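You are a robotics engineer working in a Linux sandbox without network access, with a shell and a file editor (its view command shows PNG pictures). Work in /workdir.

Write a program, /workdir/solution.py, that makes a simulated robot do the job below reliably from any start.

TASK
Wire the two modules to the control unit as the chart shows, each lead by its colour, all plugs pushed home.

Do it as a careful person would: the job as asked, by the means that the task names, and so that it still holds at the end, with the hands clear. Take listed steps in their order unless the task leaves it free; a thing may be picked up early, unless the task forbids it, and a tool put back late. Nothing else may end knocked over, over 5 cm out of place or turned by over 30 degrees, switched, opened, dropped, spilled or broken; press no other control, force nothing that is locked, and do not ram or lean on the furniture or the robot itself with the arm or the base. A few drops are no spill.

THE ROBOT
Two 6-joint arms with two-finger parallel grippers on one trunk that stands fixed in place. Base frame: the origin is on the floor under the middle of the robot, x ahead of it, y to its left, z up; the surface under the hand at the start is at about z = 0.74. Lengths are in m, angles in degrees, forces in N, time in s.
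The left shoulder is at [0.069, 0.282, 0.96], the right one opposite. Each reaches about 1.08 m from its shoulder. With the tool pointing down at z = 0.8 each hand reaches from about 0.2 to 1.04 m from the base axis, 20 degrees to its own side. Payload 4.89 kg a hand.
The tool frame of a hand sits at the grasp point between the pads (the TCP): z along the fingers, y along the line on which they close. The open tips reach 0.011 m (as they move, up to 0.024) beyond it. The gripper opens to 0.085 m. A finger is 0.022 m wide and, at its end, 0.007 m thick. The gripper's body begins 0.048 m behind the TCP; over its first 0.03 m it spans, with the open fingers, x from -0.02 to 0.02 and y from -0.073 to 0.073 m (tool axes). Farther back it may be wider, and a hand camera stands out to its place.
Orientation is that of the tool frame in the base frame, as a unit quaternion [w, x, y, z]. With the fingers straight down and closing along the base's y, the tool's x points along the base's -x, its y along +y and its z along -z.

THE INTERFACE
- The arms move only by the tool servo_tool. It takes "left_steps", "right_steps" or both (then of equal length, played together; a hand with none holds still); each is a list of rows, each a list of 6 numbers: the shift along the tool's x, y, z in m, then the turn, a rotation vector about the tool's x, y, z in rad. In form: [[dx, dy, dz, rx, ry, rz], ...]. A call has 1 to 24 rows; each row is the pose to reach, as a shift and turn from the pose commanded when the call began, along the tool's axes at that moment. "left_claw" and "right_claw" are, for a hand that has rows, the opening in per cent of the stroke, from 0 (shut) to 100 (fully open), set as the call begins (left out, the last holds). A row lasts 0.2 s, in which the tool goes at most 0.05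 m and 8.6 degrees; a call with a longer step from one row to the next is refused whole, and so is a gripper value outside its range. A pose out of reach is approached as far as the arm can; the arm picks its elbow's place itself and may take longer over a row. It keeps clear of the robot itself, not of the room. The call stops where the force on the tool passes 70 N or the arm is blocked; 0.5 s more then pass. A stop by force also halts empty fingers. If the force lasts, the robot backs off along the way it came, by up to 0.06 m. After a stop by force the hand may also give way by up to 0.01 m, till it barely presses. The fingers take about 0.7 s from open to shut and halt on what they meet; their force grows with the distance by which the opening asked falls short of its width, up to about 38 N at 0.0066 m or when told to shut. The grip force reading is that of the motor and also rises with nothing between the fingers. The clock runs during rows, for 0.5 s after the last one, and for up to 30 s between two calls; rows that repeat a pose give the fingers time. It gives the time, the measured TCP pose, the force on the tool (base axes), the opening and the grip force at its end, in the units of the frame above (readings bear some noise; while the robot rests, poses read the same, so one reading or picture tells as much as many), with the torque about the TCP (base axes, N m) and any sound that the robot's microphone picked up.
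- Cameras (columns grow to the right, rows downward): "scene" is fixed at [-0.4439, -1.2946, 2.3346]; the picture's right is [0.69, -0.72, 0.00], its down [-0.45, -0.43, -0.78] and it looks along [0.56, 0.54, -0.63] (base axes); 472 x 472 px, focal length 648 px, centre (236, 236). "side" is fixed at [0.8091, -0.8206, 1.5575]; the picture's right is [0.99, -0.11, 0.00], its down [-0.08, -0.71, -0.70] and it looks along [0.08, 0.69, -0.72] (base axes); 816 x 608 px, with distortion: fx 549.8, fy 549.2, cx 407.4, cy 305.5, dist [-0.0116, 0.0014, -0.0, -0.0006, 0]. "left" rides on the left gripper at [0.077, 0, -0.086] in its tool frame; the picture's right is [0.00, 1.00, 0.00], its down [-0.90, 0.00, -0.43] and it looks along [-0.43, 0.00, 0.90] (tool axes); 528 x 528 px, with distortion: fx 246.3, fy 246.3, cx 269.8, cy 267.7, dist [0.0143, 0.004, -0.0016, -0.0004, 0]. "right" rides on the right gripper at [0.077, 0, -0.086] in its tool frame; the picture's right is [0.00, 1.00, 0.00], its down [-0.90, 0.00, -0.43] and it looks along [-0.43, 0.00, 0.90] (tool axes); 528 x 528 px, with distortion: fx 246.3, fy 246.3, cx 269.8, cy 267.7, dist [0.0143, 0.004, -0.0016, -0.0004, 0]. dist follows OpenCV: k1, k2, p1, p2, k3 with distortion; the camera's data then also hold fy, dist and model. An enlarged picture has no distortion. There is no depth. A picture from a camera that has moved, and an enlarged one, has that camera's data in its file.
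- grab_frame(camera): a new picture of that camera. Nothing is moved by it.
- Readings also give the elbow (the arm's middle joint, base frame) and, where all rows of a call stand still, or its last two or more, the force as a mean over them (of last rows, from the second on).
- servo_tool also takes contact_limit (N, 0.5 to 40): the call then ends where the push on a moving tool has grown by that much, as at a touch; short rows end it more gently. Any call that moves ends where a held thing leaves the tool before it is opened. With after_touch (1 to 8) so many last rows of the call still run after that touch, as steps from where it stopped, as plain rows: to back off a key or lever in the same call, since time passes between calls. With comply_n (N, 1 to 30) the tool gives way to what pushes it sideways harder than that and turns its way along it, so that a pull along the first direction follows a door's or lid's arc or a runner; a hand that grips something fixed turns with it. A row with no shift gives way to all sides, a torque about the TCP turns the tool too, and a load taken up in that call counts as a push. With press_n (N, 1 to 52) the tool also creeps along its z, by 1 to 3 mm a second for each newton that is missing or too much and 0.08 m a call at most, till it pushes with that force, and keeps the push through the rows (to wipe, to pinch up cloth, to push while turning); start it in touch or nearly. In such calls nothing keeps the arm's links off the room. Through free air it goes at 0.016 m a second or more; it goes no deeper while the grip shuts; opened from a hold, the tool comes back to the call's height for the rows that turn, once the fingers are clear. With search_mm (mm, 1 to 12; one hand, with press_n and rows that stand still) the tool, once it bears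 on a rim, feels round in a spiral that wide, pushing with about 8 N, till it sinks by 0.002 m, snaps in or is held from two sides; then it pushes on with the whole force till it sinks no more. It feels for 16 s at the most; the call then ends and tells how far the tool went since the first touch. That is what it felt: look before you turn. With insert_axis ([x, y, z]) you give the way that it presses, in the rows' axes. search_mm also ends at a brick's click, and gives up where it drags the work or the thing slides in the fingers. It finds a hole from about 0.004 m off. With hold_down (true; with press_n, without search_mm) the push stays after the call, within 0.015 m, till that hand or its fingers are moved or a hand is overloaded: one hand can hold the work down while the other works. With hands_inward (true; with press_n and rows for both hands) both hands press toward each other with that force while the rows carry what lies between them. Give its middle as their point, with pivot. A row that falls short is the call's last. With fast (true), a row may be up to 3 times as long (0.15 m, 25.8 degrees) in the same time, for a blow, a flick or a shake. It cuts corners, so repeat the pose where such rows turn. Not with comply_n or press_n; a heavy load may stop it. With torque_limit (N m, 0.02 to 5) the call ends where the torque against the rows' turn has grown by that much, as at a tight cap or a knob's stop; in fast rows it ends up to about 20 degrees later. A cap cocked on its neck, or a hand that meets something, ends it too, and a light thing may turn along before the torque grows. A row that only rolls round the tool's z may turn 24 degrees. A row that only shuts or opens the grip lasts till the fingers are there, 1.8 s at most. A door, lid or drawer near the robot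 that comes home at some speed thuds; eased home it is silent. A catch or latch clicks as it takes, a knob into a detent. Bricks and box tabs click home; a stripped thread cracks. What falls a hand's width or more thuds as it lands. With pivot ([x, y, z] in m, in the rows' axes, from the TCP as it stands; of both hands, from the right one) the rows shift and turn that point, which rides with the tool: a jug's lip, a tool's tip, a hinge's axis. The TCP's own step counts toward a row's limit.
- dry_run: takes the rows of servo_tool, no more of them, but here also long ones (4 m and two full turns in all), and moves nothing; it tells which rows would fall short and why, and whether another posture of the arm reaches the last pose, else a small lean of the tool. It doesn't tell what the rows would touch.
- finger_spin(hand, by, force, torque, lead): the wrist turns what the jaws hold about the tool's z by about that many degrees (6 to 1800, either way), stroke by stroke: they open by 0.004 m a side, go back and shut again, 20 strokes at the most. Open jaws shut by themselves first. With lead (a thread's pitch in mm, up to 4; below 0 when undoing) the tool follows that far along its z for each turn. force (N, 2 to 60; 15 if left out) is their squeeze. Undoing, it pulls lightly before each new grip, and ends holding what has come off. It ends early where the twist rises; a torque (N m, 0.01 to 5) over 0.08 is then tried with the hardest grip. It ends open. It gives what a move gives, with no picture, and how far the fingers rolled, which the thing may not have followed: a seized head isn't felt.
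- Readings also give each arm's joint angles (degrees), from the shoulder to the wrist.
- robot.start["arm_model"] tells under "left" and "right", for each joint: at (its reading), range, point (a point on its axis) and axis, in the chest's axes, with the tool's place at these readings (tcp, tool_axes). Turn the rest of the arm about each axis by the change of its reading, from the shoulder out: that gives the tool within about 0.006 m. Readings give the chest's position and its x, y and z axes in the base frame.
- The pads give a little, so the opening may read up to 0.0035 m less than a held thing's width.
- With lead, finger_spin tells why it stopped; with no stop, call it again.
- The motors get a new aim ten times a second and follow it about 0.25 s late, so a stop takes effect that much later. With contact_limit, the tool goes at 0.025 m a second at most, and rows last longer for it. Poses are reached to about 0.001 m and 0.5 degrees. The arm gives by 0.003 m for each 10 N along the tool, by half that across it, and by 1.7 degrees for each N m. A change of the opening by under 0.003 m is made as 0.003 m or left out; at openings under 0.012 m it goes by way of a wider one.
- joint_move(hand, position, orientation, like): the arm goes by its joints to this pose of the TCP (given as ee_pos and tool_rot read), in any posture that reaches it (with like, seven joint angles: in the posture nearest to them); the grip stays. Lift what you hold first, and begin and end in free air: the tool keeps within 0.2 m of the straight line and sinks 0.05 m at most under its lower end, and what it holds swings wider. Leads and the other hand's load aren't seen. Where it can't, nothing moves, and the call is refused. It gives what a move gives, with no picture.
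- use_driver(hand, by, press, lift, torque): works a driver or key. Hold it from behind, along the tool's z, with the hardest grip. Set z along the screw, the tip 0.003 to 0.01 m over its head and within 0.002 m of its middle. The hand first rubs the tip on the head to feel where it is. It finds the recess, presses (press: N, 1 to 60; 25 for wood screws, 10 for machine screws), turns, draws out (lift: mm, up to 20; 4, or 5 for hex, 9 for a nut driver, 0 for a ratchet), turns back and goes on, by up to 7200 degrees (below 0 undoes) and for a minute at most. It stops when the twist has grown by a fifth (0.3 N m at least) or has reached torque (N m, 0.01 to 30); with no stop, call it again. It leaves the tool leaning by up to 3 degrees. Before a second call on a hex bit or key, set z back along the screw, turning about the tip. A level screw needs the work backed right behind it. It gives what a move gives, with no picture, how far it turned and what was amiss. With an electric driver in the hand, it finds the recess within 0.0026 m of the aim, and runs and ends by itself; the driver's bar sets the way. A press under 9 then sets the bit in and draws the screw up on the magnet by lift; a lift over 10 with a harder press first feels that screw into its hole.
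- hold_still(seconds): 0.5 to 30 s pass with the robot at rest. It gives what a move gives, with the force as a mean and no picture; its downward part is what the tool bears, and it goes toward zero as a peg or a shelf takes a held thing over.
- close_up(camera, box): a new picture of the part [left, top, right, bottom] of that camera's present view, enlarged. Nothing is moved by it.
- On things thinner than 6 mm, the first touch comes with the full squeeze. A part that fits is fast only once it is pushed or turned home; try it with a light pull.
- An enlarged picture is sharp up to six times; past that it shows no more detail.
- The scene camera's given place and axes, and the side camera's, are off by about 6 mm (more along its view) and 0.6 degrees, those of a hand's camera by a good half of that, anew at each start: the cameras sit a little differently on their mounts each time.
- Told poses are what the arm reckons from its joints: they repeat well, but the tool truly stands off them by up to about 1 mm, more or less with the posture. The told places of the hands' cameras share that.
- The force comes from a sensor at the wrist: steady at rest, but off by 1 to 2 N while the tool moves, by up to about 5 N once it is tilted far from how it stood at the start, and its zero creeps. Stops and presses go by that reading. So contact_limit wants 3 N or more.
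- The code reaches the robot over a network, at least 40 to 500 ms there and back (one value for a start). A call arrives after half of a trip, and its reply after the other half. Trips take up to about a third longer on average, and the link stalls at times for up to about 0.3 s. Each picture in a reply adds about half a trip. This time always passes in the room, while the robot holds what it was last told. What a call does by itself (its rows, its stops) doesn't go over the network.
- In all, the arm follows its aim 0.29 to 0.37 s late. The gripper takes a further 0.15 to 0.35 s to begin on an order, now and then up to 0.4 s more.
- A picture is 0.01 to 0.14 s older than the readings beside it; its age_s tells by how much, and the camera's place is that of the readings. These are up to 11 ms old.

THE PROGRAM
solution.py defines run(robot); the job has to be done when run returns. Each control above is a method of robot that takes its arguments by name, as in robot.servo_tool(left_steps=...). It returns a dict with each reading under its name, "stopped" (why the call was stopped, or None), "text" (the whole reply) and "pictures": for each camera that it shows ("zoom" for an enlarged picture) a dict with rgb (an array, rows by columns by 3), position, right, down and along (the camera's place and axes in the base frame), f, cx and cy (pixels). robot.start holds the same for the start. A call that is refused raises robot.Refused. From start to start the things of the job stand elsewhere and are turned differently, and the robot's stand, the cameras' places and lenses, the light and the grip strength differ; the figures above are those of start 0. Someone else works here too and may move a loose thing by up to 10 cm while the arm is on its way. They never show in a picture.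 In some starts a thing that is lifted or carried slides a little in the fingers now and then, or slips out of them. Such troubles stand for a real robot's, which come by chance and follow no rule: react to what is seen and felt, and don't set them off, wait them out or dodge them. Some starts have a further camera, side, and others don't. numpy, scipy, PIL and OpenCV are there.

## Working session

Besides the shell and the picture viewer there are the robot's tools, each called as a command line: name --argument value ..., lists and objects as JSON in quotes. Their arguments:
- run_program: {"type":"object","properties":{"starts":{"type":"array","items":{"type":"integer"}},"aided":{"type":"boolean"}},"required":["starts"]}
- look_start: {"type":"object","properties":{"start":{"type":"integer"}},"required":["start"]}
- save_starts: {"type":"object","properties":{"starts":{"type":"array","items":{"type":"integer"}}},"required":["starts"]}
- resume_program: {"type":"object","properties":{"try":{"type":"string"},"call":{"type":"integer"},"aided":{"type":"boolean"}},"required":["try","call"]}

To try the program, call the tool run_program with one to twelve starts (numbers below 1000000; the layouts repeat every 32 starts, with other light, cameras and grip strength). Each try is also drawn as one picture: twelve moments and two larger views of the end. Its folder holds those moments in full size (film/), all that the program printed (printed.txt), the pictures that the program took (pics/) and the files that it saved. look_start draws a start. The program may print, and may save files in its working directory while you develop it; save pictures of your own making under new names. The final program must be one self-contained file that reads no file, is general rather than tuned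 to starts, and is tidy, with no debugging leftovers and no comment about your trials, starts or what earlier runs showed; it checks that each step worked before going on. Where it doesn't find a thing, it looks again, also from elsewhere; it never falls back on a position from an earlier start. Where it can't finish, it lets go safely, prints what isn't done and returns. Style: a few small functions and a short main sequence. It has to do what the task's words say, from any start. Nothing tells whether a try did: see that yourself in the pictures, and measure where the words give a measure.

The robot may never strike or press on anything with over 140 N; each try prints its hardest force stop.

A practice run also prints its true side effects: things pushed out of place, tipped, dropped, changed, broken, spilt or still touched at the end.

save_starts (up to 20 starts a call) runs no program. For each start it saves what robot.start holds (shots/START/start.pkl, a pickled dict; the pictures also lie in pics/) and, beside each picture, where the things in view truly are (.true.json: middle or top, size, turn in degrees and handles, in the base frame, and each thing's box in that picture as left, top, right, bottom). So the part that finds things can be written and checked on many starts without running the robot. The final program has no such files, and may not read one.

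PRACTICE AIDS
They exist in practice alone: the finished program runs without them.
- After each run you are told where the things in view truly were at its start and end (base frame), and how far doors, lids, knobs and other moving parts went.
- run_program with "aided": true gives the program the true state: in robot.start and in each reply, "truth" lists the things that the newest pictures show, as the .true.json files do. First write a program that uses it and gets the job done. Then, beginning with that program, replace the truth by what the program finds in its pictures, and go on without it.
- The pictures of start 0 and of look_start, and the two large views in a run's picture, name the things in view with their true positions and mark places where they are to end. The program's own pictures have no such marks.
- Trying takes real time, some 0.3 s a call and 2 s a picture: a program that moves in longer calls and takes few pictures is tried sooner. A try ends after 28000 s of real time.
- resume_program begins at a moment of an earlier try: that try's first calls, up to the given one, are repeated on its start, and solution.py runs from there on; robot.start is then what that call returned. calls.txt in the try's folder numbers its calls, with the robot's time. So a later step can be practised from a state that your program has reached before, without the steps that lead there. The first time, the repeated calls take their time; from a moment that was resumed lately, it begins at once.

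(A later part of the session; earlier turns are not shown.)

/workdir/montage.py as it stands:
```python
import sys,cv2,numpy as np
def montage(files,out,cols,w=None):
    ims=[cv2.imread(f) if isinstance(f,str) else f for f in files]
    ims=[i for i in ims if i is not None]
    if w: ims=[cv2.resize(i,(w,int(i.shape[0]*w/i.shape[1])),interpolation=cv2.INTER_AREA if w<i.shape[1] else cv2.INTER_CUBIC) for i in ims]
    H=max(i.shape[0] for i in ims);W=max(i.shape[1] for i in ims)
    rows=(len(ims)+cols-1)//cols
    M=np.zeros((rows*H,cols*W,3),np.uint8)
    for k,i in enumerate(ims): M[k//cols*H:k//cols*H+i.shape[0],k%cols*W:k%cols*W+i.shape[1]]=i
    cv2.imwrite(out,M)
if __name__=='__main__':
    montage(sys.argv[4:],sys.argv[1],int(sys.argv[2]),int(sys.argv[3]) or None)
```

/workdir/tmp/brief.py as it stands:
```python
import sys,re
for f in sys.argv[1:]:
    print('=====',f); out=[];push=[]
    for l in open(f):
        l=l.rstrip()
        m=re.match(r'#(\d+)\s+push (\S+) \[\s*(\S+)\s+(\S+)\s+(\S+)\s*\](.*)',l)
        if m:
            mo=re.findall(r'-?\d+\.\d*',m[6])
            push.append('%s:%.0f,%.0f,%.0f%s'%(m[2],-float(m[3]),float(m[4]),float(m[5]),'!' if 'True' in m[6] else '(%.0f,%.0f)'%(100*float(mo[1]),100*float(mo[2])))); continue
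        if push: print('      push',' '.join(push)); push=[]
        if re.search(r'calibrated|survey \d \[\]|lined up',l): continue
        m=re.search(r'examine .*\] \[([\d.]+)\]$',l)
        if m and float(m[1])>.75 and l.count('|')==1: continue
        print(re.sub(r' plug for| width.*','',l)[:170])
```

```bash
cd /workdir; sed -n '180,252p' runs/011_start9/calls.txt | tr '\n' ';'; echo; ls runs/011_start9/film; ls runs/011_start9/calls | sed -n '40,75p' | tr '\n' ' '; python3 montage.py tmp/m.png 4 400 runs/011_start9/calls/{182,184,186,193,202,204,210,213}.jpg 2>&1 | tail -1; grep -n "^#1[89]\|^#2[0-5]" runs/011_start9/log.txt | cut -c1-200 | head -60
```

```text
180 275.6 s servo_tool;181 278.6 s servo_tool;182 278.7 s grab_frame;183 284.2 s servo_tool;184 284.3 s close_up;185 285.6 s servo_tool;186 285.6 s close_up;187 287.2 s servo_tool;188 291.5 s servo_tool;189 291.5 s grab_frame;190 297.2 s servo_tool;191 297.2 s close_up;192 298.6 s servo_tool;193 298.6 s close_up;194 304.4 s servo_tool;195 305.5 s servo_tool;196 307.3 s servo_tool;197 309.4 s servo_tool;198 310.7 s servo_tool;199 311.8 s servo_tool;200 316.0 s servo_tool;201 316.1 s grab_frame;202 321.8 s servo_tool;203 321.9 s close_up;204 323.3 s servo_tool;205 323.3 s close_up;206 325.4 s servo_tool;207 327.1 s servo_tool;208 332.0 s servo_tool;209 332.0 s close_up;210 333.6 s servo_tool;211 334.4 s servo_tool;212 334.5 s close_up;213 336.0 s servo_tool;214 337.1 s servo_tool;215 338.1 s servo_tool;216 339.2 s servo_tool;217 340.2 s servo_tool;218 341.9 s servo_tool;219 343.2 s servo_tool;220 344.0 s servo_tool;221 347.1 s servo_tool;222 347.2 s grab_frame;223 349.9 s servo_tool;224 352.1 s servo_tool;225 356.6 s servo_tool;226 356.6 s grab_frame;227 360.6 s servo_tool;228 363.0 s servo_tool;229 365.3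 s servo_tool;230 368.5 s servo_tool;231 368.6 s grab_frame;232 372.6 s servo_tool;233 374.9 s servo_tool;234 377.2 s servo_tool;235 379.9 s servo_tool;236 380.0 s grab_frame;237 382.5 s servo_tool;238 382.5 s grab_frame;239 386.0 s servo_tool;240 386.1 s grab_frame;241 389.4 s servo_tool;242 389.5 s grab_frame;243 390.6 s servo_tool;244 392.8 s servo_tool;245 392.8 s grab_frame;246 397.0 s servo_tool;247 400.1 s servo_tool;248 402.8 s servo_tool;249 402.8 s grab_frame;250 406.1 s servo_tool;251 407.8 s servo_tool;252 407.9 s grab_frame;
00_0s.png
01_49s.png
02_101s.png
03_163s.png
04_256s.png
05_400s.png
06_666s.png
07_839s.png
08_1037s.png
09_1284s.png
10_1585s.png
11_1908s.png
135.jpg 137.jpg 142.jpg 145.jpg 155.jpg 158.jpg 160.jpg 162.jpg 166.jpg 169.jpg 179.jpg 182.jpg 184.jpg 186.jpg 190.jpg 192.jpg 194.jpg 202.jpg 204.jpg 206.jpg 210.jpg 213.jpg 223.jpg 227.jpg 232.jpg 237.jpg 239.jpg 241.jpg 243.jpg 246.jpg 250.jpg 253.jpg 255.jpg 257.jpg 259.jpg 262.jpg [ WARN:0@0.012] global loadsave.cpp:275 findDecoder imread_('runs/011_start9/calls/193.jpg'): can't open/read file: check file path/integrity
1:#23 calibrated [1.   0.98 0.99 0.5  1.   0.72 1.   1.  ] {unit: [861.2 97.1 740.0|6 0 0], A: [846.5 319.2 740.0|-1 0 0], B: [870.0 -117.0 740.0|0 0 0]} [array([-3.3,  3.1, -3.3,  1. ,  2.5, -5.8]), 
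82:#182 survey 1 [] {orange: [([700.0 228.7 748.0|104 -3 -2], 0.72)], blue: [([682.9 -31.3 746.5|-101 3 1], 0.95), ([686.5 330.1 747.2|102 1 -4], 0.95), ([818.3 530.2 747.1|77 2 -2], 0.94)]}
83:#184   examine orange plug for A - [699.8 229.3 749.0|101 -0 -0] [0.71]
84:#186   examine orange plug for A - [700.0 229.1 749.3|-79 -1 -0] [0.79]
86:#187 == connect orange plug for A - 1
87:#190 survey 1 [] {orange: [([699.9 228.9 747.9|102 -1 -5], 0.69)], blue: [([682.7 -30.8 747.3|-100 3 1], 0.95), ([686.9 330.6 746.7|101 3 -4], 0.95), ([818.6 530.6 747.4|77 3 -2], 0.94)]}
88:#192   examine orange plug for A - [699.7 229.3 748.7|101 -0 -0] [0.83]
89:#194   examine orange plug for A - [700.1 229.4 749.2|-79 -1 -0] [0.79]
90:#195    STOP left stopped in row 24 (left hand): the force on the tool changed [0.  0.9 0.4]
91:#197   gripped left 0.0 off [-2.6 0.7 -8.2|-15 -1 -4] [-2.7  0.5  9.4] yaw 0 tilt 15 tips 15.4
93:#199 == connect orange plug for A - 2
94:#202 survey 1 [] {orange: [([701.5 231.2 747.9|105 -3 -4], 0.74)], blue: [([683.0 -31.4 746.4|-101 2 1], 0.95), ([687.4 330.2 746.4|103 3 -4], 0.95), ([818.5 530.3 747.2|77 2 -2], 0.94)]}
95:#204   examine orange plug for A - [701.2 231.7 748.6|103 -1 -1] [0.67]
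96:#206   examine orange plug for A - [701.5 231.8 749.1|103 0 -0] [0.78]
97:#208   gripped left 0.017 off [0.2 0.3 -0.7|-0 0 1] [ 0.6 -0.1  0.1] yaw 0 tilt 15 tips 7.5
98:#210   box A [-0.3 0.7 0.8|-0 0 0] 0.44
99:#213   hold [0.4 -1.1 1.6|0 0 -0] 0.78 true <0.2 0.3 -0.0 tilt 90> width 0.017
100:#215     push 6.1 [-7.9  1.1  3.2] [ 0.01 -0.    0.02]
101:#216     push 4.9 [-13.8   1.4   4.5] [ 0.   -0.08  0.02]
102:#217     push 1.2 [-10.6  -0.1   4. ] True
104:#220 == connect orange plug for A - 3
106:#224 == sort_blue_leads 0
108:#225 == sort_blue_leads 1
110:#229 == sort_blue_leads 2
112:#234 == sort_blue_leads 3
114:#235 == connect orange plug for B + 0
115:#236    HEARD heard: thud, thud, thud, thud
117:#248 == connect orange plug for B + 1
118:#251    HEARD heard: pop, pop, pop, thud, thud
120:#251 == connect orange plug for B + 2
```

View /workdir/runs/011_start9/film.png

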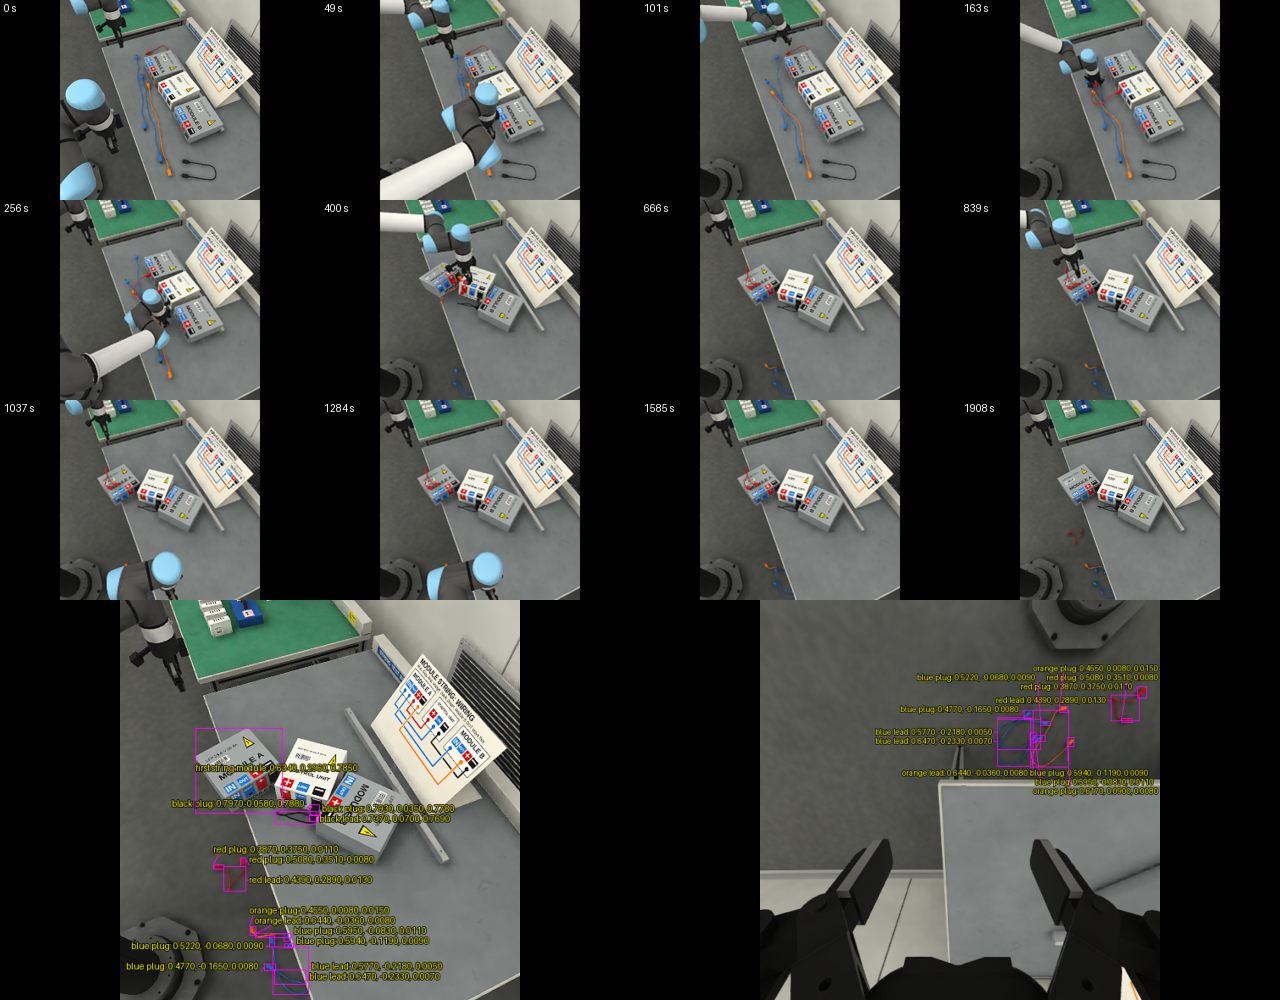

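```bash
cd /workdir; python3 montage.py tmp/m.png 4 400 runs/011_start9/calls/{186,194,210,213,223,227,232,237}.jpg; python3 montage.py tmp/m2.png 4 400 runs/011_start14/calls/{166,168,240,258,294,484,487,490}.jpg 2>&1 | tail -1; ls runs/011_start14/calls | tail -60 | tr '\n' ' '; tail -32 runs/011_start14/log.txt | cut -c1-260
```

```text
268.jpg 270.jpg 272.jpg 281.jpg 283.jpg 285.jpg 288.jpg 290.jpg 292.jpg 294.jpg 296.jpg 308.jpg 310.jpg 312.jpg 314.jpg 320.jpg 322.jpg 324.jpg 335.jpg 337.jpg 339.jpg 344.jpg 346.jpg 348.jpg 353.jpg 356.jpg 368.jpg 371.jpg 372.jpg 375.jpg 386.jpg 389.jpg 391.jpg 393.jpg 397.jpg 399.jpg 401.jpg 415.jpg 417.jpg 419.jpg 424.jpg 426.jpg 428.jpg 433.jpg 436.jpg 448.jpg 451.jpg 454.jpg 464.jpg 466.jpg 468.jpg 471.jpg 473.jpg 475.jpg 478.jpg 480.jpg 482.jpg 484.jpg 487.jpg 490.jpg   File "solution.py", line 1062, in bring_to_socket
    carry(end, lifted, placed(lifted, (min(x, plug[0, 3]), *lifted[1:3, 3])), placed(over, (x, *over[1:3, 3])), over)
    ~~~~~^^^^^^^^^^^^^^^^^^^^^^^^^^^^^^^^^^^^^^^^^^^^^^^^^^^^^^^^^^^^^^^^^^^^^^^^^^^^^^^^^^^^^^^^^^^^^^^^^^^^^^^^^^^^
  File "solution.py", line 869, in carry
    hand.move(*[goal @ inverse(hand.plug) for goal in goals], step=0.025)
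    ~~~~~~~~~^^^^^^^^^^^^^^^^^^^^^^^^^^^^^^^^^^^^^^^^^^^^^^^^^^^^^^^^^^^^
  File "solution.py", line 461, in move
    raise Retry("the arm fell short of its goal")
<run_path>.Retry: the arm fell short of its goal

During handling of the above exception, another exception occurred:

Traceback (most recent call last):
  File "solution.py", line 1352, in run
    real_run(Spy(robot))
    ~~~~~~~~^^^^^^^^^^^^
  File "solution.py", line 1275, in run
    connect(bench, orange[1])
    ~~~~~~~^^^^^^^^^^^^^^^^^^
  File "solution.py", line 1167, in connect
    set_down(bench, end)
    ~~~~~~~~^^^^^^^^^^^^
  File "solution.py", line 912, in set_down
    let_go(end)
    ~~~~~~^^^^^
  File "solution.py", line 863, in let_go
    hand.move(raised(hand.pose, 0.07), step=0.025)
    ~~~~~~~~~^^^^^^^^^^^^^^^^^^^^^^^^^^^^^^^^^^^^^
  File "solution.py", line 461, in move
    raise Retry("the arm fell short of its goal")
<run_path>.Retry: the arm fell short of its goal
#495 real time 15:13:53 1617 {servo_tool: 1450, grab_frame: 44, close_up: 67}
```

View /workdir/tmp/m.png

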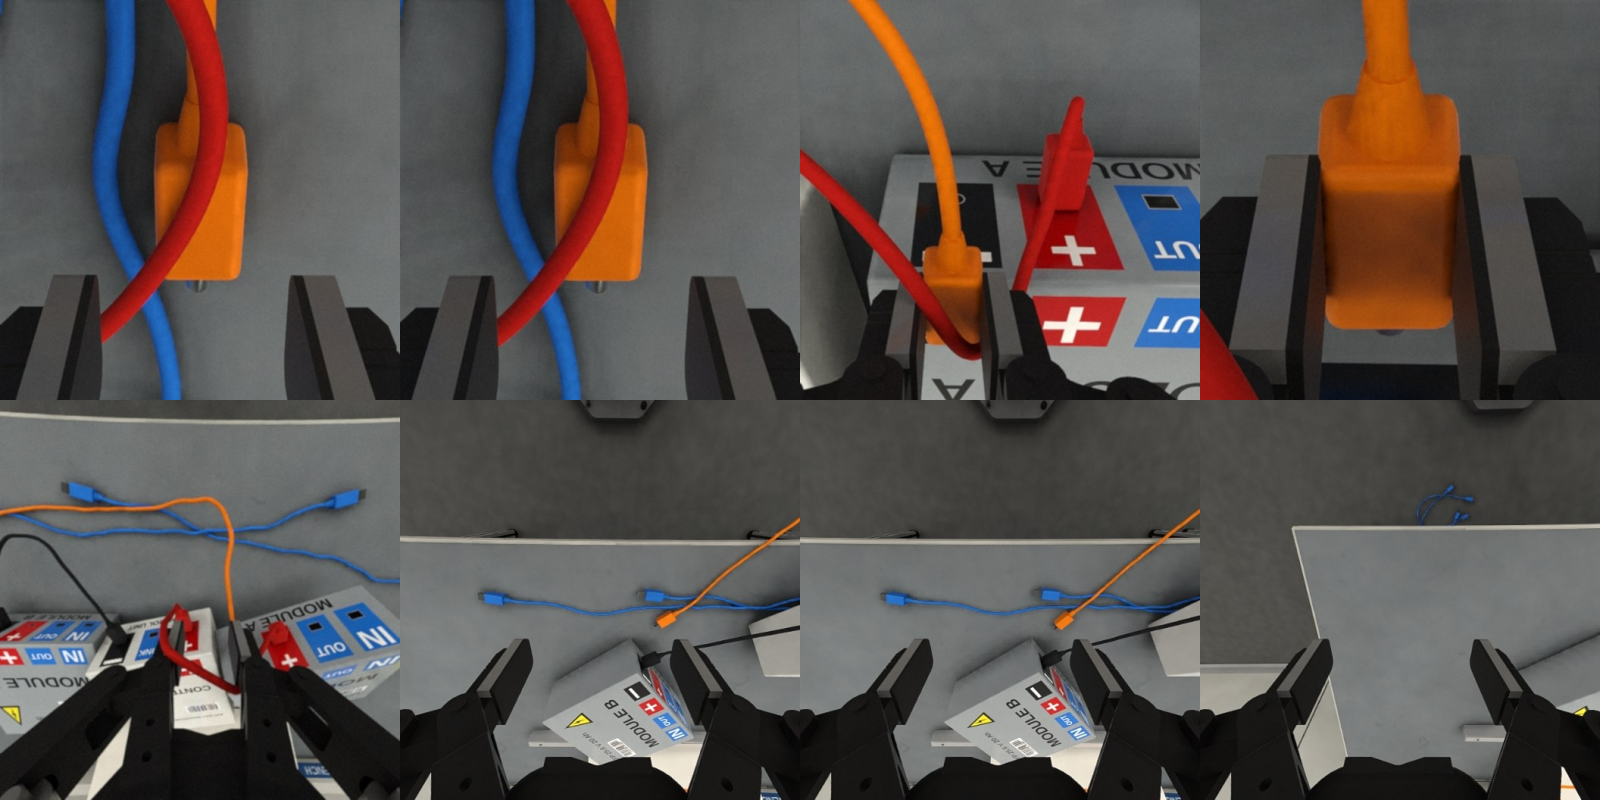

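```bash
cd /workdir; python3 montage.py tmp/m2.png 4 400 runs/011_start14/calls/{229,240,258,292,335,389,397,466,471,475,487,490}.jpg 2>&1 | tail -1; grep -n "survey" runs/011_start14/log.txt | tail -22 | cut -c1-330; sed -n '488,500p' runs/011_start14/calls.txt
```

```text
[ WARN:0@0.007] global loadsave.cpp:275 findDecoder imread_('runs/011_start14/calls/229.jpg'): can't open/read file: check file path/integrity
106:#232 survey 2 [] {orange: [([714.8 -309.6 748.4|-109 2 0], 0.97)], blue: [([687.8 311.0 745.6|90 -1 -3], 1.0), ([738.4 331.7 745.9|100 1 -5], 0.97), ([652.6 -220.3 746.6|-111 2 0], 0.97), ([664.6 -258.4 747.3|-98 4 1], 0.95)]}
110:#240 survey 1 [] {blue: [([687.3 310.5 745.9|89 0 -3], 0.98), ([738.0 331.3 746.0|100 1 -4], 0.97)]}
111:#243 survey 1 [] {blue: [([687.0 297.8 746.4|88 0 -2], 1.0), ([739.4 320.9 745.8|87 2 -4], 0.98)]}
113:#246 survey 1 [] {blue: [([686.9 295.1 746.7|89 1 -3], 1.0), ([738.8 301.2 745.9|84 2 -4], 0.98)]}
115:#249 survey 1 [] {blue: [([737.0 281.6 746.9|84 3 -5], 1.0), ([686.6 278.6 747.3|89 1 -3], 0.95)]}
117:#252 survey 1 [] {blue: [([735.0 261.8 748.0|84 0 -5], 0.94), ([685.8 261.5 747.0|88 -1 -2], 0.93)]}
119:#255 survey 1 [] {blue: [([733.7 242.0 747.4|85 -1 -4], 0.93), ([685.4 240.9 746.9|90 -4 -3], 0.93)]}
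121:#258 survey 1 [] {blue: [([684.9 222.6 747.0|89 -3 -3], 0.88), ([731.9 222.3 747.6|85 -0 -5], 0.84)]}
126:#268 survey 2 [] {orange: [([716.3 -318.2 747.4|-108 4 1], 0.98)], blue: [([732.3 219.1 747.1|85 -0 -4], 0.9), ([674.6 -350.3 746.1|-90 -1 2], 0.89), ([685.3 222.3 747.0|89 -2 -3], 0.88), ([653.7 -344.9 746.6|-108 -2 2], 0.88)]}
132:#281 survey 1 [] {orange: [([715.3 -315.7 748.1|-109 -2 -1], 0.78)], blue: [([707.9 -383.7 747.2|-83 -2 3], 0.84), ([674.8 -347.1 747.3|-91 0 3], 0.81)]}
136:#288 survey 1 [] {blue: [([685.3 222.3 747.0|89 -2 -3], 0.86), ([729.3 181.5 747.2|88 -2 -4], 0.74)]}
137:#290 survey 1 [] {blue: [([685.3 222.3 747.1|89 -2 -3], 0.88), ([727.3 164.0 747.3|84 1 -1], 0.64)]}
141:#292 survey 1 [] {blue: [([686.1 223.7 746.4|89 1 -4], 0.95), ([727.0 165.1 748.0|85 1 -1], 0.82)]}
148:#310 survey 2 [] {blue: [([686.9 223.4 746.4|87 3 -5], 0.95), ([774.8 134.0 747.6|71 1 -1], 0.57)]}
153:#320 survey 1 [] {orange: [([716.8 -317.8 748.1|-106 -2 -0], 0.81)], blue: [([709.4 -424.1 747.2|-84 -3 4], 0.9), ([675.2 -347.2 747.3|-90 1 3], 0.83)]}
161:#335 survey 1 [] {blue: [([686.9 223.2 746.8|89 0 -4], 0.95), ([768.2 135.0 747.9|77 0 -1], 0.65)]}
165:#344 survey 1 [] {orange: [([721.6 -319.3 747.1|-92 -1 2], 0.86)], blue: [([677.3 -426.0 748.0|-90 2 0], 0.9), ([675.5 -346.1 746.3|87 4 -1], 0.77)]}
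189:#389 survey 1 [] {orange: [([701.0 93.8 748.1|-80 -0 -1], 0.7)], blue: [([680.6 222.1 747.5|93 -2 -3], 0.88), ([673.4 33.8 748.1|85 -1 -3], 0.41)]}
193:#397 survey 1 [] {blue: [([676.7 -349.7 746.8|-89 -0 2], 0.95)]}
201:#415 survey 1 [] {orange: [([702.2 92.7 747.8|-81 1 4], 0.83)], blue: [([670.8 310.6 745.8|77 -1 -1], 1.0)]}
205:#424 survey 1 [] {blue: [([674.2 -251.9 747.1|-96 -3 2], 0.78)]}
227:#484 survey 9 [] {orange: [([719.5 164.2 747.2|-81 1 5], 0.8)]}
488 746.2 s servo_tool
489 747.3 s servo_tool
490 747.4 s close_up
491 749.8 s servo_tool
492 751.8 s servo_tool
493 757.1 s servo_tool
494 760.2 s servo_tool
495 761.6 s servo_tool
```

View /workdir/tmp/m2.png

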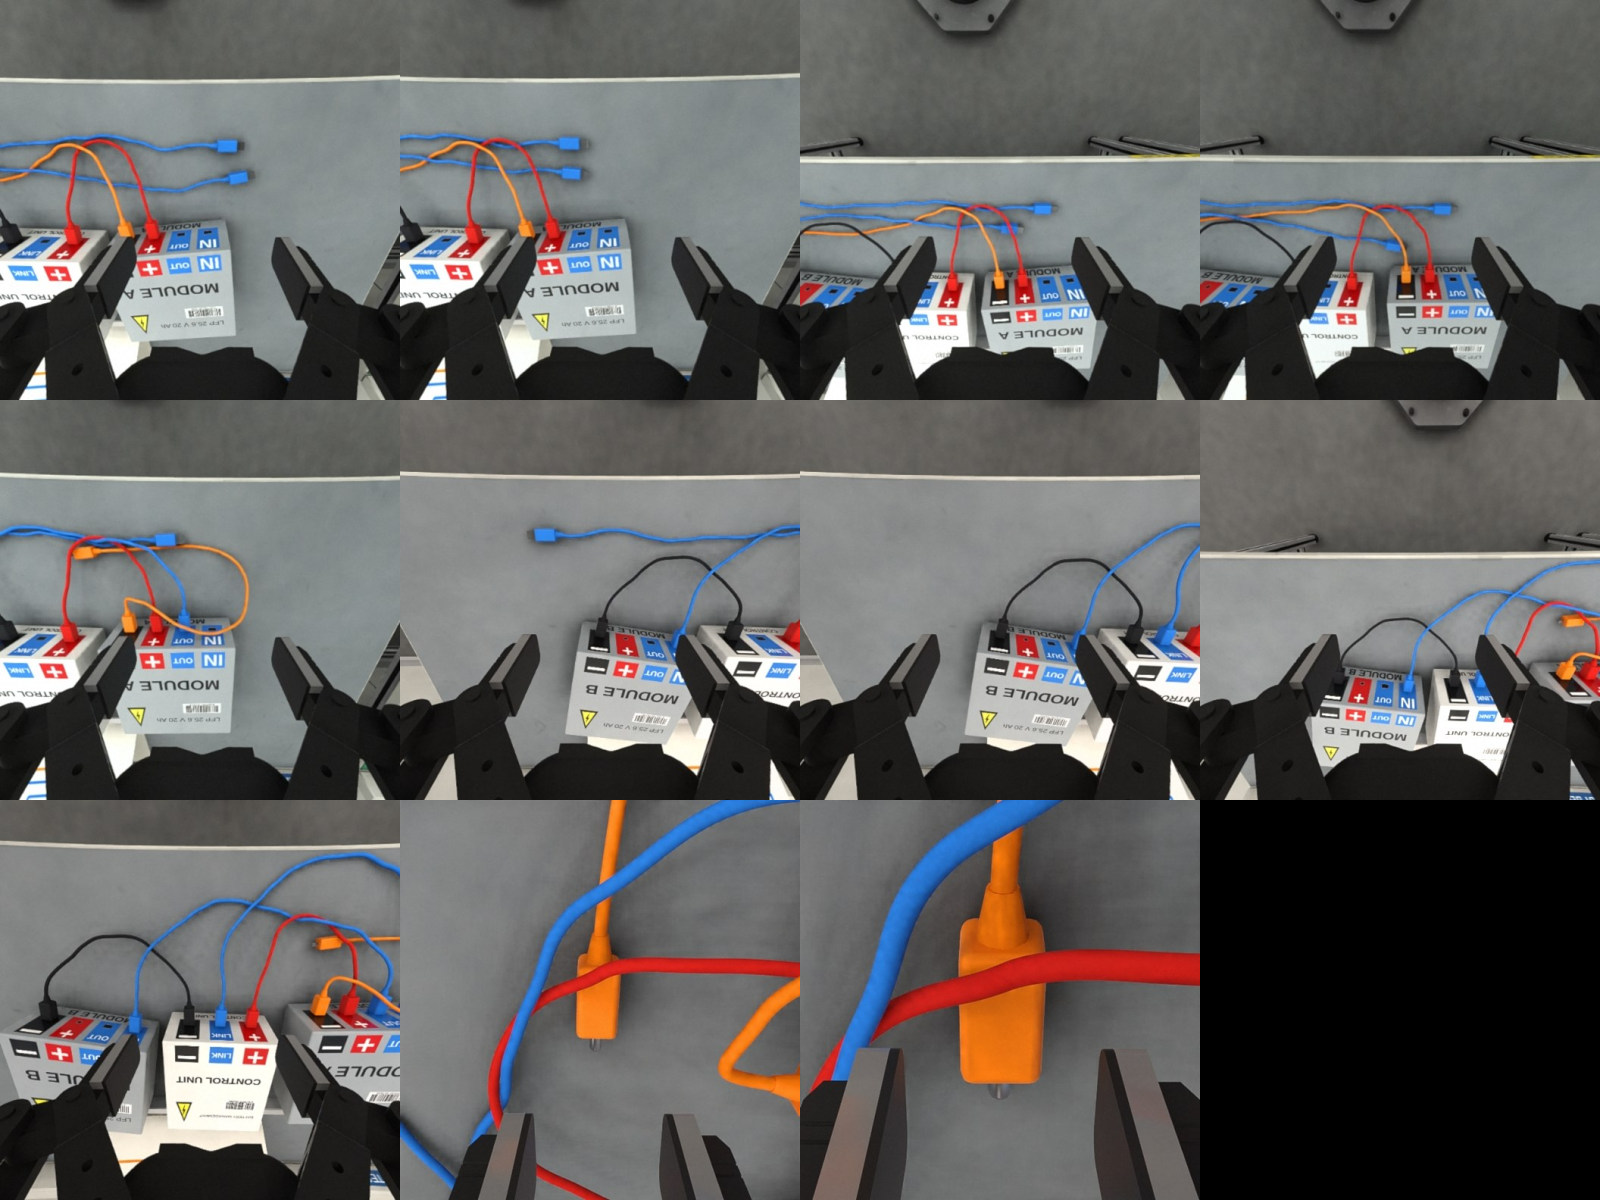

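```bash
cd /workdir; for s in 7 8 10 11 13 14; do echo "--- $s"; python3 tmp/brief.py runs/011_start$s/log.txt | grep -B4 -A3 "STOP.*held thing" | cut -c1-150; done
```

```text
--- 7
#291   tug [0.0135 0.0031]
#291   blue order blue A IN blue unit LINK
#291 == take_both_ends 0
#299   gripped right 0.0172 off [-0.3 0.3 -0.1|0 -0 0] [-0.7  1.3 -0.2] yaw 0 tilt 15 tips 1.7
#300    STOP left stopped in row 7 (left hand): the held thing left the tool;  [ 1.2 -0.1 -1.4]
stopped in row 7 (left hand): the held thing left the tool; the commanded pose is now the measured one
#306 == take_both_ends 1
#314   gripped left 0.0172 off [0.3 -0.0 -0.1|0 0 -0] [ 1.2 -0.8 -0.1] yaw 0 tilt 15 tips 7.0
#323   gripped right 0.0172 off [0.3 -0.0 -0.1|0 -0 -0] [-0.2  0.8  0.6] yaw 0 tilt 15 tips 1.3
#324    STOP left stopped in row 6 (right hand): the held thing left the tool; [ 1.9 -0.9 -0.6]
stopped in row 6 (right hand): the held thing left the tool; the commanded pose is now the measured one
the blue unit LINK slipped out
#332 == take_both_ends 2
--- 8
#258   is_home blue A OUT [-0.3 -0.1 0.4|-0 0 0] 0.97 true <-0.1 -0.0 -0.3 tilt 90>
#258 == take_both_ends 0
#267   gripped left 0.0168 off [0.3 0.2 -0.1|-0 -0 0] [-0.1  0.4  0.9] yaw 0 tilt 15 tips 1.5
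#275   gripped right 0.0168 off [-0.1 -0.7 0.2|-0 -0 0] [0.8 0.6 1.1] yaw 0 tilt 15 tips 1.3
#276    STOP left stopped in row 6 (right hand): the held thing left the tool; [-0.1  0.   0.7]
stopped in row 6 (right hand): the held thing left the tool; the commanded pose is now the measured one
the blue unit LINK slipped out
#284 == take_both_ends 1
--- 10
#275 == take_both_ends 0
#284   gripped left 0.0167 off [-0.3 -0.2 -0.2|-0 -0 -0] [ 0.1 -0.6  0.2] yaw 0 tilt 15 tips 1.7
#292   gripped right 0.0167 off [-0.5 0.1 0.2|-0 -0 -0] [-0.5  0.   0.4] yaw 0 tilt 15 tips 6.9
#293 == connect blue unit LINK 0
#294    STOP right stopped in row 6 (right hand): the held thing left the tool; [-1.1 -0.5  0.5]
stopped in row 6 (right hand): the held thing left the tool; the commanded pose is now the measured one
#296 == connect blue unit LINK 1
#304   gripped right 0.0172 off [-0.3 0.3 -0.8|-0 -0 0] [-0.8 -1.   4.1] yaw 0 tilt 15 tips 7.8
--- 11
#297 == take_both_ends 0
#306   gripped left 0.0167 off [0.0 -0.1 -0.1|-0 0 0] [ 1.1 -0.6 -0.5] yaw 0 tilt 15 tips 1.5
#314   gripped right 0.0167 off [-0.3 -0.1 -0.1|0 0 -0] [0.  0.8 0.7] yaw 0 tilt 15 tips 7.2
#315 == connect blue unit LINK 0
#316    STOP right stopped in row 6 (right hand): the held thing left the tool; [0.1 0.1 1.1]
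stopped in row 6 (right hand): the held thing left the tool; the commanded pose is now the measured one
#318 == connect blue unit LINK 1
#326   gripped right 0.0167 off [0.2 -0.2 -1.3|0 -0 -0] [0.  0.5 0.7] yaw 0 tilt 15 tips 8.1
--- 13
#223 make_ready blue A IN [835.4 232.6 748.0|83 0 0] turn 83
#229   gripped left 0.0301 off [0.4 0.1 -0.0|-0 0 0] [-1.1  1.   0.2] yaw -90 tilt 15 tips 10.0
#229   lay blue A IN [794.3 212.6 748.0|80 0 0] cost 0.022
#242   gripped left 0.0167 off [0.2 -0.6 -0.4|-0 -0 -0] [0.1 0.2 0.3] yaw 0 tilt 15 tips 7.3
#243    STOP left stopped in row 6 (right hand): the held thing left the tool; [ 0.2  0.5 -0.1]
stopped in row 6 (right hand): the held thing left the tool; the commanded pose is now the measured one
the blue unit LINK slipped out
#251 == take_both_ends 1
--- 14
#315    STOP left stopped in row 4 (left hand): the force on the tool changed  [0.  0.1 0.4]
#317   gripped left 0.0168 off [-2.2 0.8 -7.7|0 -0 0] [-1.5  0.1 -0.9] yaw 0 tilt 15 tips 9.4
#326   gripped right 0.0171 off [-0.2 0.0 -0.5|-0 -0 -0] [0.5 0.3 0.4] yaw 0 tilt 15 tips 2.0
#327    HEARD heard: thud stopped in row 5 (left hand): the held thing lef
#327    STOP left stopped in row 5 (left hand): the held thing left the tool;  [ 0.2  0.8 -1.2]
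stopped in row 5 (left hand): the held thing left the tool; the commanded pose is now the measured one
#333 == take_both_ends 2
#341   gripped left 0.0168 off [-0.0 0.2 -0.2|0 0 -0] [0.7 0.6 0. ] yaw 0 tilt 15 tips 1.6
--
#386   is_home blue A OUT [-0.3 -0.0 0.1|-0 0 0] 0.93 true <-0.3 -0.2 -0.3 tilt 90>
#386 == take_both_ends 0
#395   gripped left 0.0168 off [0.7 -0.8 0.1|-0 0 0] [0.3 0.3 0.1] yaw 0 tilt 15 tips 6.7
#403   gripped right 0.0168 off [-0.2 -0.3 -0.0|-0 0 -0] [0.6 0.8 0. ] yaw 0 tilt 15 tips 1.5
#404    STOP left stopped in row 6 (right hand): the held thing left the tool; [ 0.5  0.2 -0.9]
stopped in row 6 (right hand): the held thing left the tool; the commanded pose is now the measured one
the blue unit LINK slipped out
#412 == take_both_ends 1
```

```bash
cd /workdir; for s in 4 6 7 8 10 11 12 13 15 33; do echo "--- $s"; python3 tmp/brief.py runs/011_start$s/log.txt | grep -E "hold|push" | python3 -c "
import sys,re
for l in sys.stdin:
    l=l.strip()
    if 'hold' in l: print(re.sub(r'\s+',' ',l),end=' ')
    else:
        f=[float(x) for x in re.findall(r':(-?\d+),',l)]; w=re.findall(r'(-?[\d.]+):',l)
        print('| max',int(max(f)),'to',w[-1],'!' if '!' in l else 'NO SNAP')
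"; done | sed 's/ hold / /; s/ tilt//; s/true //' | cut -c1-170
```

```text
--- 4
#84 [1.0 0.2 1.1|-0 -0 -0] 0.72 <0.6 -0.5 -0.1 90> | max 18 to -0.2 !
#109 [0.4 0.8 1.2|-0 -0 -0] 0.69 <0.5 0.3 -0.1 90> | max 22 to 0.1 !
#148 [-0.5 0.2 0.9|0 0 0] 0.67 <-0.2 -0.3 -0.1 90> | max 17 to 0.1 !
#173 [1.6 0.6 0.4|-0 0 0] 0.69 <-0.7 0.4 0.8 87> | max 14 to -1.6 !
#197 [-0.1 -0.1 1.4|0 0 -0] 0.78 <0.0 -0.1 -0.2 90> | max 13 to 1.1 !
#235 [2.0 1.3 0.6|0 -0 -0] 0.78 <1.0 1.2 -0.3 89> | max 18 to -1.2 !
#251 [0.4 0.3 1.2|0 0 0] 0.78 <0.6 0.2 0.5 90> | max 10 to -0.0 !
#283 [-0.1 0.8 1.5|-0 0 0] 0.67 <0.9 0.2 -0.3 90> | max 16 to 1.3 !
#298 [0.2 0.2 1.3|0 0 0] 0.72 <0.8 -0.2 0.5 90> | max 9 to 0.6 !
#320 [0.4 0.2 1.3|-0 -0 -0] 0.78 <0.4 0.1 -0.1 90> | max 21 to 0.2 !
--- 6
#96 [0.9 -0.5 1.6|-0 0 -0] 0.72 <1.2 -0.3 0.7 90> | max 19 to 0.1 !
#120 [2.8 -0.5 0.5|0 0 0] 0.72 <0.9 -0.1 0.8 86> | max 14 to -0.4 !
#159 [-0.4 -0.1 1.0|0 0 -0] 0.67 <-1.0 1.0 0.1 90> | max 23 to -0.2 !
#185 [2.3 -0.0 -0.1|-0 0 -0] 0.64 <-0.8 0.6 0.5 87> | max 29 to -2.5 !
#211 [-0.1 -0.5 2.1|0 -0 0] 0.78 <0.9 -0.6 -0.3 93> | max 22 to 1.6 !
#254 [0.6 0.3 0.9|-0 0 0] 0.67 <0.8 0.3 -0.4 89> | max 12 to 1.2 !
#271 [-0.2 -0.5 2.4|0 -1 -0] 0.69 <0.7 -0.9 -0.1 92> | max 14 to 2.1 !
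#305 [-0.2 -0.5 1.5|-0 0 -0] 0.72 <-0.2 -0.8 0.8 90> | max 14 to 0.5 !
#321 [0.7 -0.4 1.5|0 0 0] 0.75 <1.0 -0.4 0.2 90> | max 17 to 0.1 !
#344 [0.9 0.3 1.4|0 0 -0] 0.72 <0.7 0.7 0.3 90> | max 11 to 0.9 !
--- 7
#69 [0.6 0.1 1.3|-0 -0 0] 0.69 <1.1 0.2 0.1 90> | max 15 to -0.4 !
#93 [2.2 0.8 0.4|-0 0 0] 0.81 <2.1 0.1 -0.2 88> | max 24 to -1.2 !
#216 [0.6 0.6 0.1|-0 0 0] 0.56 [-0.1 0.6 1.2|-0 4 0] 0.72 <-1.2 0.7 1.2 85> | max 16 to -0.3 !
#240 [-0.6 -0.4 0.0|-0 -0 0] 0.78 <-0.6 -0.7 -0.3 90> | max 18 to -0.5 !
#263 [0.8 -0.0 1.4|-0 -0 0] 0.81 <1.9 -0.5 -0.1 90> | max 21 to 0.5 !
#356 [0.3 -1.1 0.9|-0 0 0] 0.72 <0.5 -0.4 0.2 90> | max 12 to 0.4 !
#372 [0.1 0.4 1.2|-0 0 0] 0.72 <1.3 0.3 -0.1 90> | max 14 to 1.5 !
#406 [2.2 0.2 0.2|-0 0 0] 0.67 <0.8 -0.1 0.5 89> | max 11 to -0.8 !
#424 [0.5 -0.1 1.7|-0 0 0] 0.72 <1.4 0.0 0.2 90> | max 18 to 0.3 !
#447 [0.3 -0.4 0.2|-0 0 0] 0.83 <0.8 -0.2 -0.1 90> | max 13 to 0.7 !
--- 8
#82 [-0.0 -0.7 1.8|-0 -0 -0] 0.69 <-0.6 -1.8 0.7 90> | max 17 to -0.1 !
#106 [0.2 -1.2 1.5|0 0 -0] 0.69 <-0.0 -1.3 0.4 90> | max 22 to 0.7 !
#144 [-0.4 -0.3 1.1|-0 -0 0] 0.67 <-0.3 0.2 -0.5 90> | max 19 to -0.3 !
#169 [1.8 0.0 -0.4|-0 0 0] 0.64 <-0.9 0.3 1.0 87> | max 19 to -1.8 !
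#192 [0.0 -0.7 1.4|0 0 0] 0.69 <0.6 -1.5 -0.2 90> | max 12 to 1.5 !
#232 [1.3 0.3 0.6|-0 0 0] 0.78 <0.5 0.3 -0.2 88> | max 18 to -0.8 !
#248 [0.5 -0.6 1.6|0 0 0] 0.69 <1.1 -0.9 -0.2 90> | max 21 to 0.1 !
#308 [1.4 -0.0 1.1|-0 0 0] 0.81 <1.4 0.3 0.8 89> | max 15 to -0.6 !
#326 [0.4 -0.7 1.4|0 0 -0] 0.75 <1.2 -1.1 -0.4 90> | max 13 to 1.3 !
#350 [-1.1 -0.6 2.1|0 -1 -0] 0.67 [1.1 -0.5 0.2|0 -4 -0] 0.78 <0.5 -0.8 -1.0 94> #352 hold [-0.2 0.2 0.6|0 0 -0] 0.83 true <-0.7 0.0 -0.5 tilt 89> | max 19 to 0.2 !
--- 10
#84 [0.7 -0.9 0.9|-0 0 0] 0.72 <0.7 -0.9 0.2 90> | max 15 to -0.1 !
#109 [1.6 0.3 0.3|-0 0 0] 0.72 <0.4 0.1 0.4 87> | max 24 to -0.7 !
#149 [-0.1 -0.3 0.4|-0 -0 0] 0.75 <-1.2 1.2 -0.3 89> | max 21 to -2.6 !
#176 [2.3 -0.4 -1.3|-0 0 0] 0.64 <-1.1 0.8 1.1 86> | max 25 to -3.2 !
#203 [0.1 -0.3 1.5|0 0 -0] 0.75 <-0.0 0.3 -0.3 90> | max 11 to 1.8 !
#243 [3.5 -0.4 -0.7|-0 0 0] 0.67 <0.0 1.2 1.1 86> | max 32 to -6.7 !
#262 [0.9 -0.7 1.0|0 -0 -0] 0.58 [3.3 -0.6 -0.9|0 -4 -0] 0.83 <1.2 -1.0 0.4 90> #264 hold [-0.3 0.0 -0.5|0 -0 0] 0.81 true <-3.1 0.3 0.6 tilt 86> | max 24 to -2.7 !
#309 [-0.2 -0.6 1.6|0 0 -1] 0.69 [2.0 -0.3 -0.3|-0 -3 -1] 0.81 <-0.4 0.4 0.4 90> | max 15 to -6.9 NO SNAP
| max 12 to -0.0 !
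#337 [0.4 -0.3 0.9|-0 0 0] 0.78 <0.8 -0.2 0.1 90> | max 18 to 0.2 !
#360 [0.3 -0.7 1.1|-0 -0 0] 0.83 <0.1 1.2 0.1 90> | max 13 to 0.5 !
--- 11
#82 [0.8 0.2 1.1|0 -0 -0] 0.69 <1.0 0.1 0.1 90> | max 13 to 0.7 !
#106 [-0.7 0.2 2.1|0 -1 -0] 0.67 <0.4 0.5 0.0 92> | max 14 to 1.6 !
#144 [-0.9 0.2 1.6|0 -0 -0] 0.67 <-1.2 0.7 0.3 90> | max 25 to -0.7 !
#178 [0.5 0.2 -2.9|-0 0 1] 0.5 <-1.2 0.6 -2.3 87> | max 12 to -1.4 !
#202 [0.1 0.6 1.4|0 -0 -0] 0.67 <-0.1 0.1 -0.2 90> | max 20 to 1.2 !
#270 [0.2 0.4 1.4|-0 0 -0] 0.69 <0.2 0.8 -0.1 90> | max 12 to 0.5 !
#287 [-0.1 -0.8 1.6|0 0 -0] 0.67 <0.0 -1.2 0.5 90> | max 18 to -0.0 !
#331 [-0.2 0.1 1.8|-0 0 -0] 0.78 <0.0 -0.2 -0.1 90> | max 13 to 1.2 !
#346 [0.5 -0.4 1.4|0 0 -0] 0.69 <1.0 -0.7 0.0 90> | max 17 to -0.6 !
#369 [-0.3 0.9 1.2|0 0 -0] 0.69 <0.3 1.4 -0.3 90> | max 22 to 0.3 !
--- 12
#81 [1.2 0.5 0.5|0 -0 -0] 0.72 <0.0 1.2 0.0 90> | max 18 to 0.4 !
#106 [2.7 1.2 0.8|-0 0 -0] 0.78 <0.2 1.5 1.3 87> | max 14 to -1.3 !
#145 [-2.2 -0.6 2.3|-0 -0 0] 0.64 [-0.4 -0.3 0.7|0 -3 0] 0.78 <0.0 0.5 -1.0 93> | max 26 to -1.2 !
#170 [2.7 -0.7 -0.2|-0 1 0] 0.64 <0.0 -0.1 1.2 86> | max 19 to -2.1 !
#194 [-0.8 0.8 1.6|0 -1 -0] 0.72 <-0.2 1.5 0.1 92> | max 15 to 2.1 !
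#236 [0.9 -0.9 0.9|-0 -0 -0] 0.83 <1.5 -0.2 -0.0 90> | max 18 to -0.1 !
#252 [-0.4 1.0 1.3|0 0 -0] 0.67 <-0.4 1.0 0.1 90> | max 11 to 0.4 !
#284 [-0.6 -0.3 2.9|-0 -1 -0] 0.64 [3.6 0.2 -0.6|0 -7 0] 0.81 <1.1 0.8 0.5 93> #286 hold [0.1 -0.3 -0.5|0 0 0] 0.81 true <-2.2 0.6 0.8 tilt 86> | max 29 to -3.1 !
#304 [0.2 0.5 1.1|0 0 -0] 0.69 <0.3 0.5 0.0 90> | max 14 to 0.2 !
#330 [1.3 -0.7 1.4|-0 -0 -0] 0.78 <1.0 0.3 -0.1 90> | max 13 to -0.6 !
--- 13
#83 [0.5 0.5 1.2|-0 0 -0] 0.72 <0.1 -0.8 -0.4 90> | max 21 to -2.1 !
#109 [0.3 0.7 0.8|0 0 -0] 0.69 <-1.0 -0.5 -0.3 89> | max 10 to 1.0 !
#147 [-0.4 0.4 0.8|0 -0 -0] 0.69 <-0.8 0.3 -0.0 90> | max 22 to 1.1 !
#173 [-0.3 0.5 0.7|0 0 -0] 0.78 <-1.9 1.3 0.5 88> | max 12 to 1.2 !
#195 [0.1 1.1 1.4|0 0 -0] 0.69 <-0.9 -0.2 0.5 90> | max 20 to 0.4 !
#276 [-0.1 0.4 4.2|0 -1 -0] 0.64 [1.6 0.6 2.6|1 -4 0] 0.83 <1.7 1.2 1.3 95> #278 hold [-0.0 0.5 0.3|1 0 0] 0.92 true <-0.6 1.3 -1.6 tilt 91> | max 26 to 0.1 !
#297 [-0.4 1.6 1.7|-0 0 0] 0.86 <0.1 0.1 0.2 90> | max 15 to 1.1 !
#331 [0.4 0.1 1.3|-0 0 -0] 0.78 <0.5 0.2 0.2 90> | max 16 to -0.1 !
#347 [-0.3 0.6 1.4|0 0 -0] 0.69 <-0.3 -0.6 0.5 90> | max 22 to -0.1 !
#370 [0.7 0.4 1.4|0 0 -0] 0.81 <0.5 1.1 -0.3 90> | max 23 to 0.0 !
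--- 15
#84 [0.3 0.6 1.2|-0 0 -0] 0.67 <-0.9 -1.0 0.5 90> | max 21 to -6.5 NO SNAP
| max 28 to -13.7 !
#128 [-0.1 -1.5 -0.1|0 -0 -0] 0.08 [11.8 -0.0 1.0|-0 -0 -0] 0.67 <10.7 -1.6 0.8 90> #130 hold [-0.0 0.3 -0.2|-0 -0 -0] 0.67 true <-1.7 -1.5 -1.3 tilt 89> | max 14 to -0.3
#169 [-0.6 0.0 1.3|0 0 0] 0.67 <-0.5 0.8 -0.1 90> | max 19 to -3.6 !
#196 [2.2 -0.7 -0.2|-0 0 0] 0.61 <-1.7 0.1 1.3 86> | max 28 to -2.6 !
#223 [0.7 -0.6 0.7|0 0 -0] 0.67 <-1.2 -2.1 0.3 89> | max 17 to -0.3 !
#263 [-1.0 -1.1 2.4|0 -1 0] 0.69 [1.2 -0.9 0.5|0 -4 0] 0.81 <0.6 0.1 -0.5 93> | max 18 to -0.4 !
#280 [-0.1 0.7 0.7|0 -0 0] 0.72 <0.0 -0.5 0.2 90> | max 13 to 0.4 !
#314 [-1.1 0.2 2.2|-0 -1 0] 0.67 <0.7 0.9 -0.4 93> | max 28 to 1.2 !
#332 [-2.2 -0.2 2.8|0 -1 -0] 0.58 [0.1 -0.5 0.9|0 -4 -0] 0.83 <-0.6 -1.9 -0.3 94> | max 14 to 0.9 !
#356 [0.0 0.3 1.4|-0 0 0] 0.72 <0.1 1.4 0.3 90> | max 14 to 1.8 !
--- 33
#69 [-0.6 0.1 1.9|-0 -1 0] 0.69 <0.5 0.3 -0.4 93> | max 14 to 2.4 !
#93 [-1.4 0.1 0.1|1 0 -1] 0.28 <-0.3 -0.1 -2.0 91> #113 hold [3.0 -0.1 -0.5|0 0 0] 0.64 true <0.6 -0.3 0.8 tilt 86> | max 27 to -2.0 !
#154 [-0.7 0.1 1.4|0 -0 0] 0.69 <-1.1 0.9 0.0 90> | max 21 to -0.1 !
#180 [-0.1 -0.5 0.6|-0 0 -0] 0.69 <-1.2 0.0 0.4 88> | max 14 to -0.9 !
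#203 [0.2 0.4 1.3|0 0 0] 0.72 <0.7 0.4 0.1 90> | max 18 to 0.1 !
#247 [3.0 -0.1 0.5|-0 0 0] 0.69 <0.2 0.9 1.8 86> | max 21 to -1.6 !
#265 [0.3 -0.3 1.1|0 0 0] 0.75 <0.4 -0.5 -0.3 90> | max 28 to -0.3 !
#301 [-1.1 -0.9 1.6|-0 -1 -0] 0.81 <0.3 -0.6 -0.4 92> | max 17 to 2.5 !
#318 [-0.1 0.3 2.0|0 0 0] 0.67 <0.4 0.3 0.9 90> | max 26 to 0.4 !
#343 [-0.2 -1.0 1.6|-0 0 -0] 0.83 <0.2 -0.9 -0.4 90> | max 23 to 0.4 !
```

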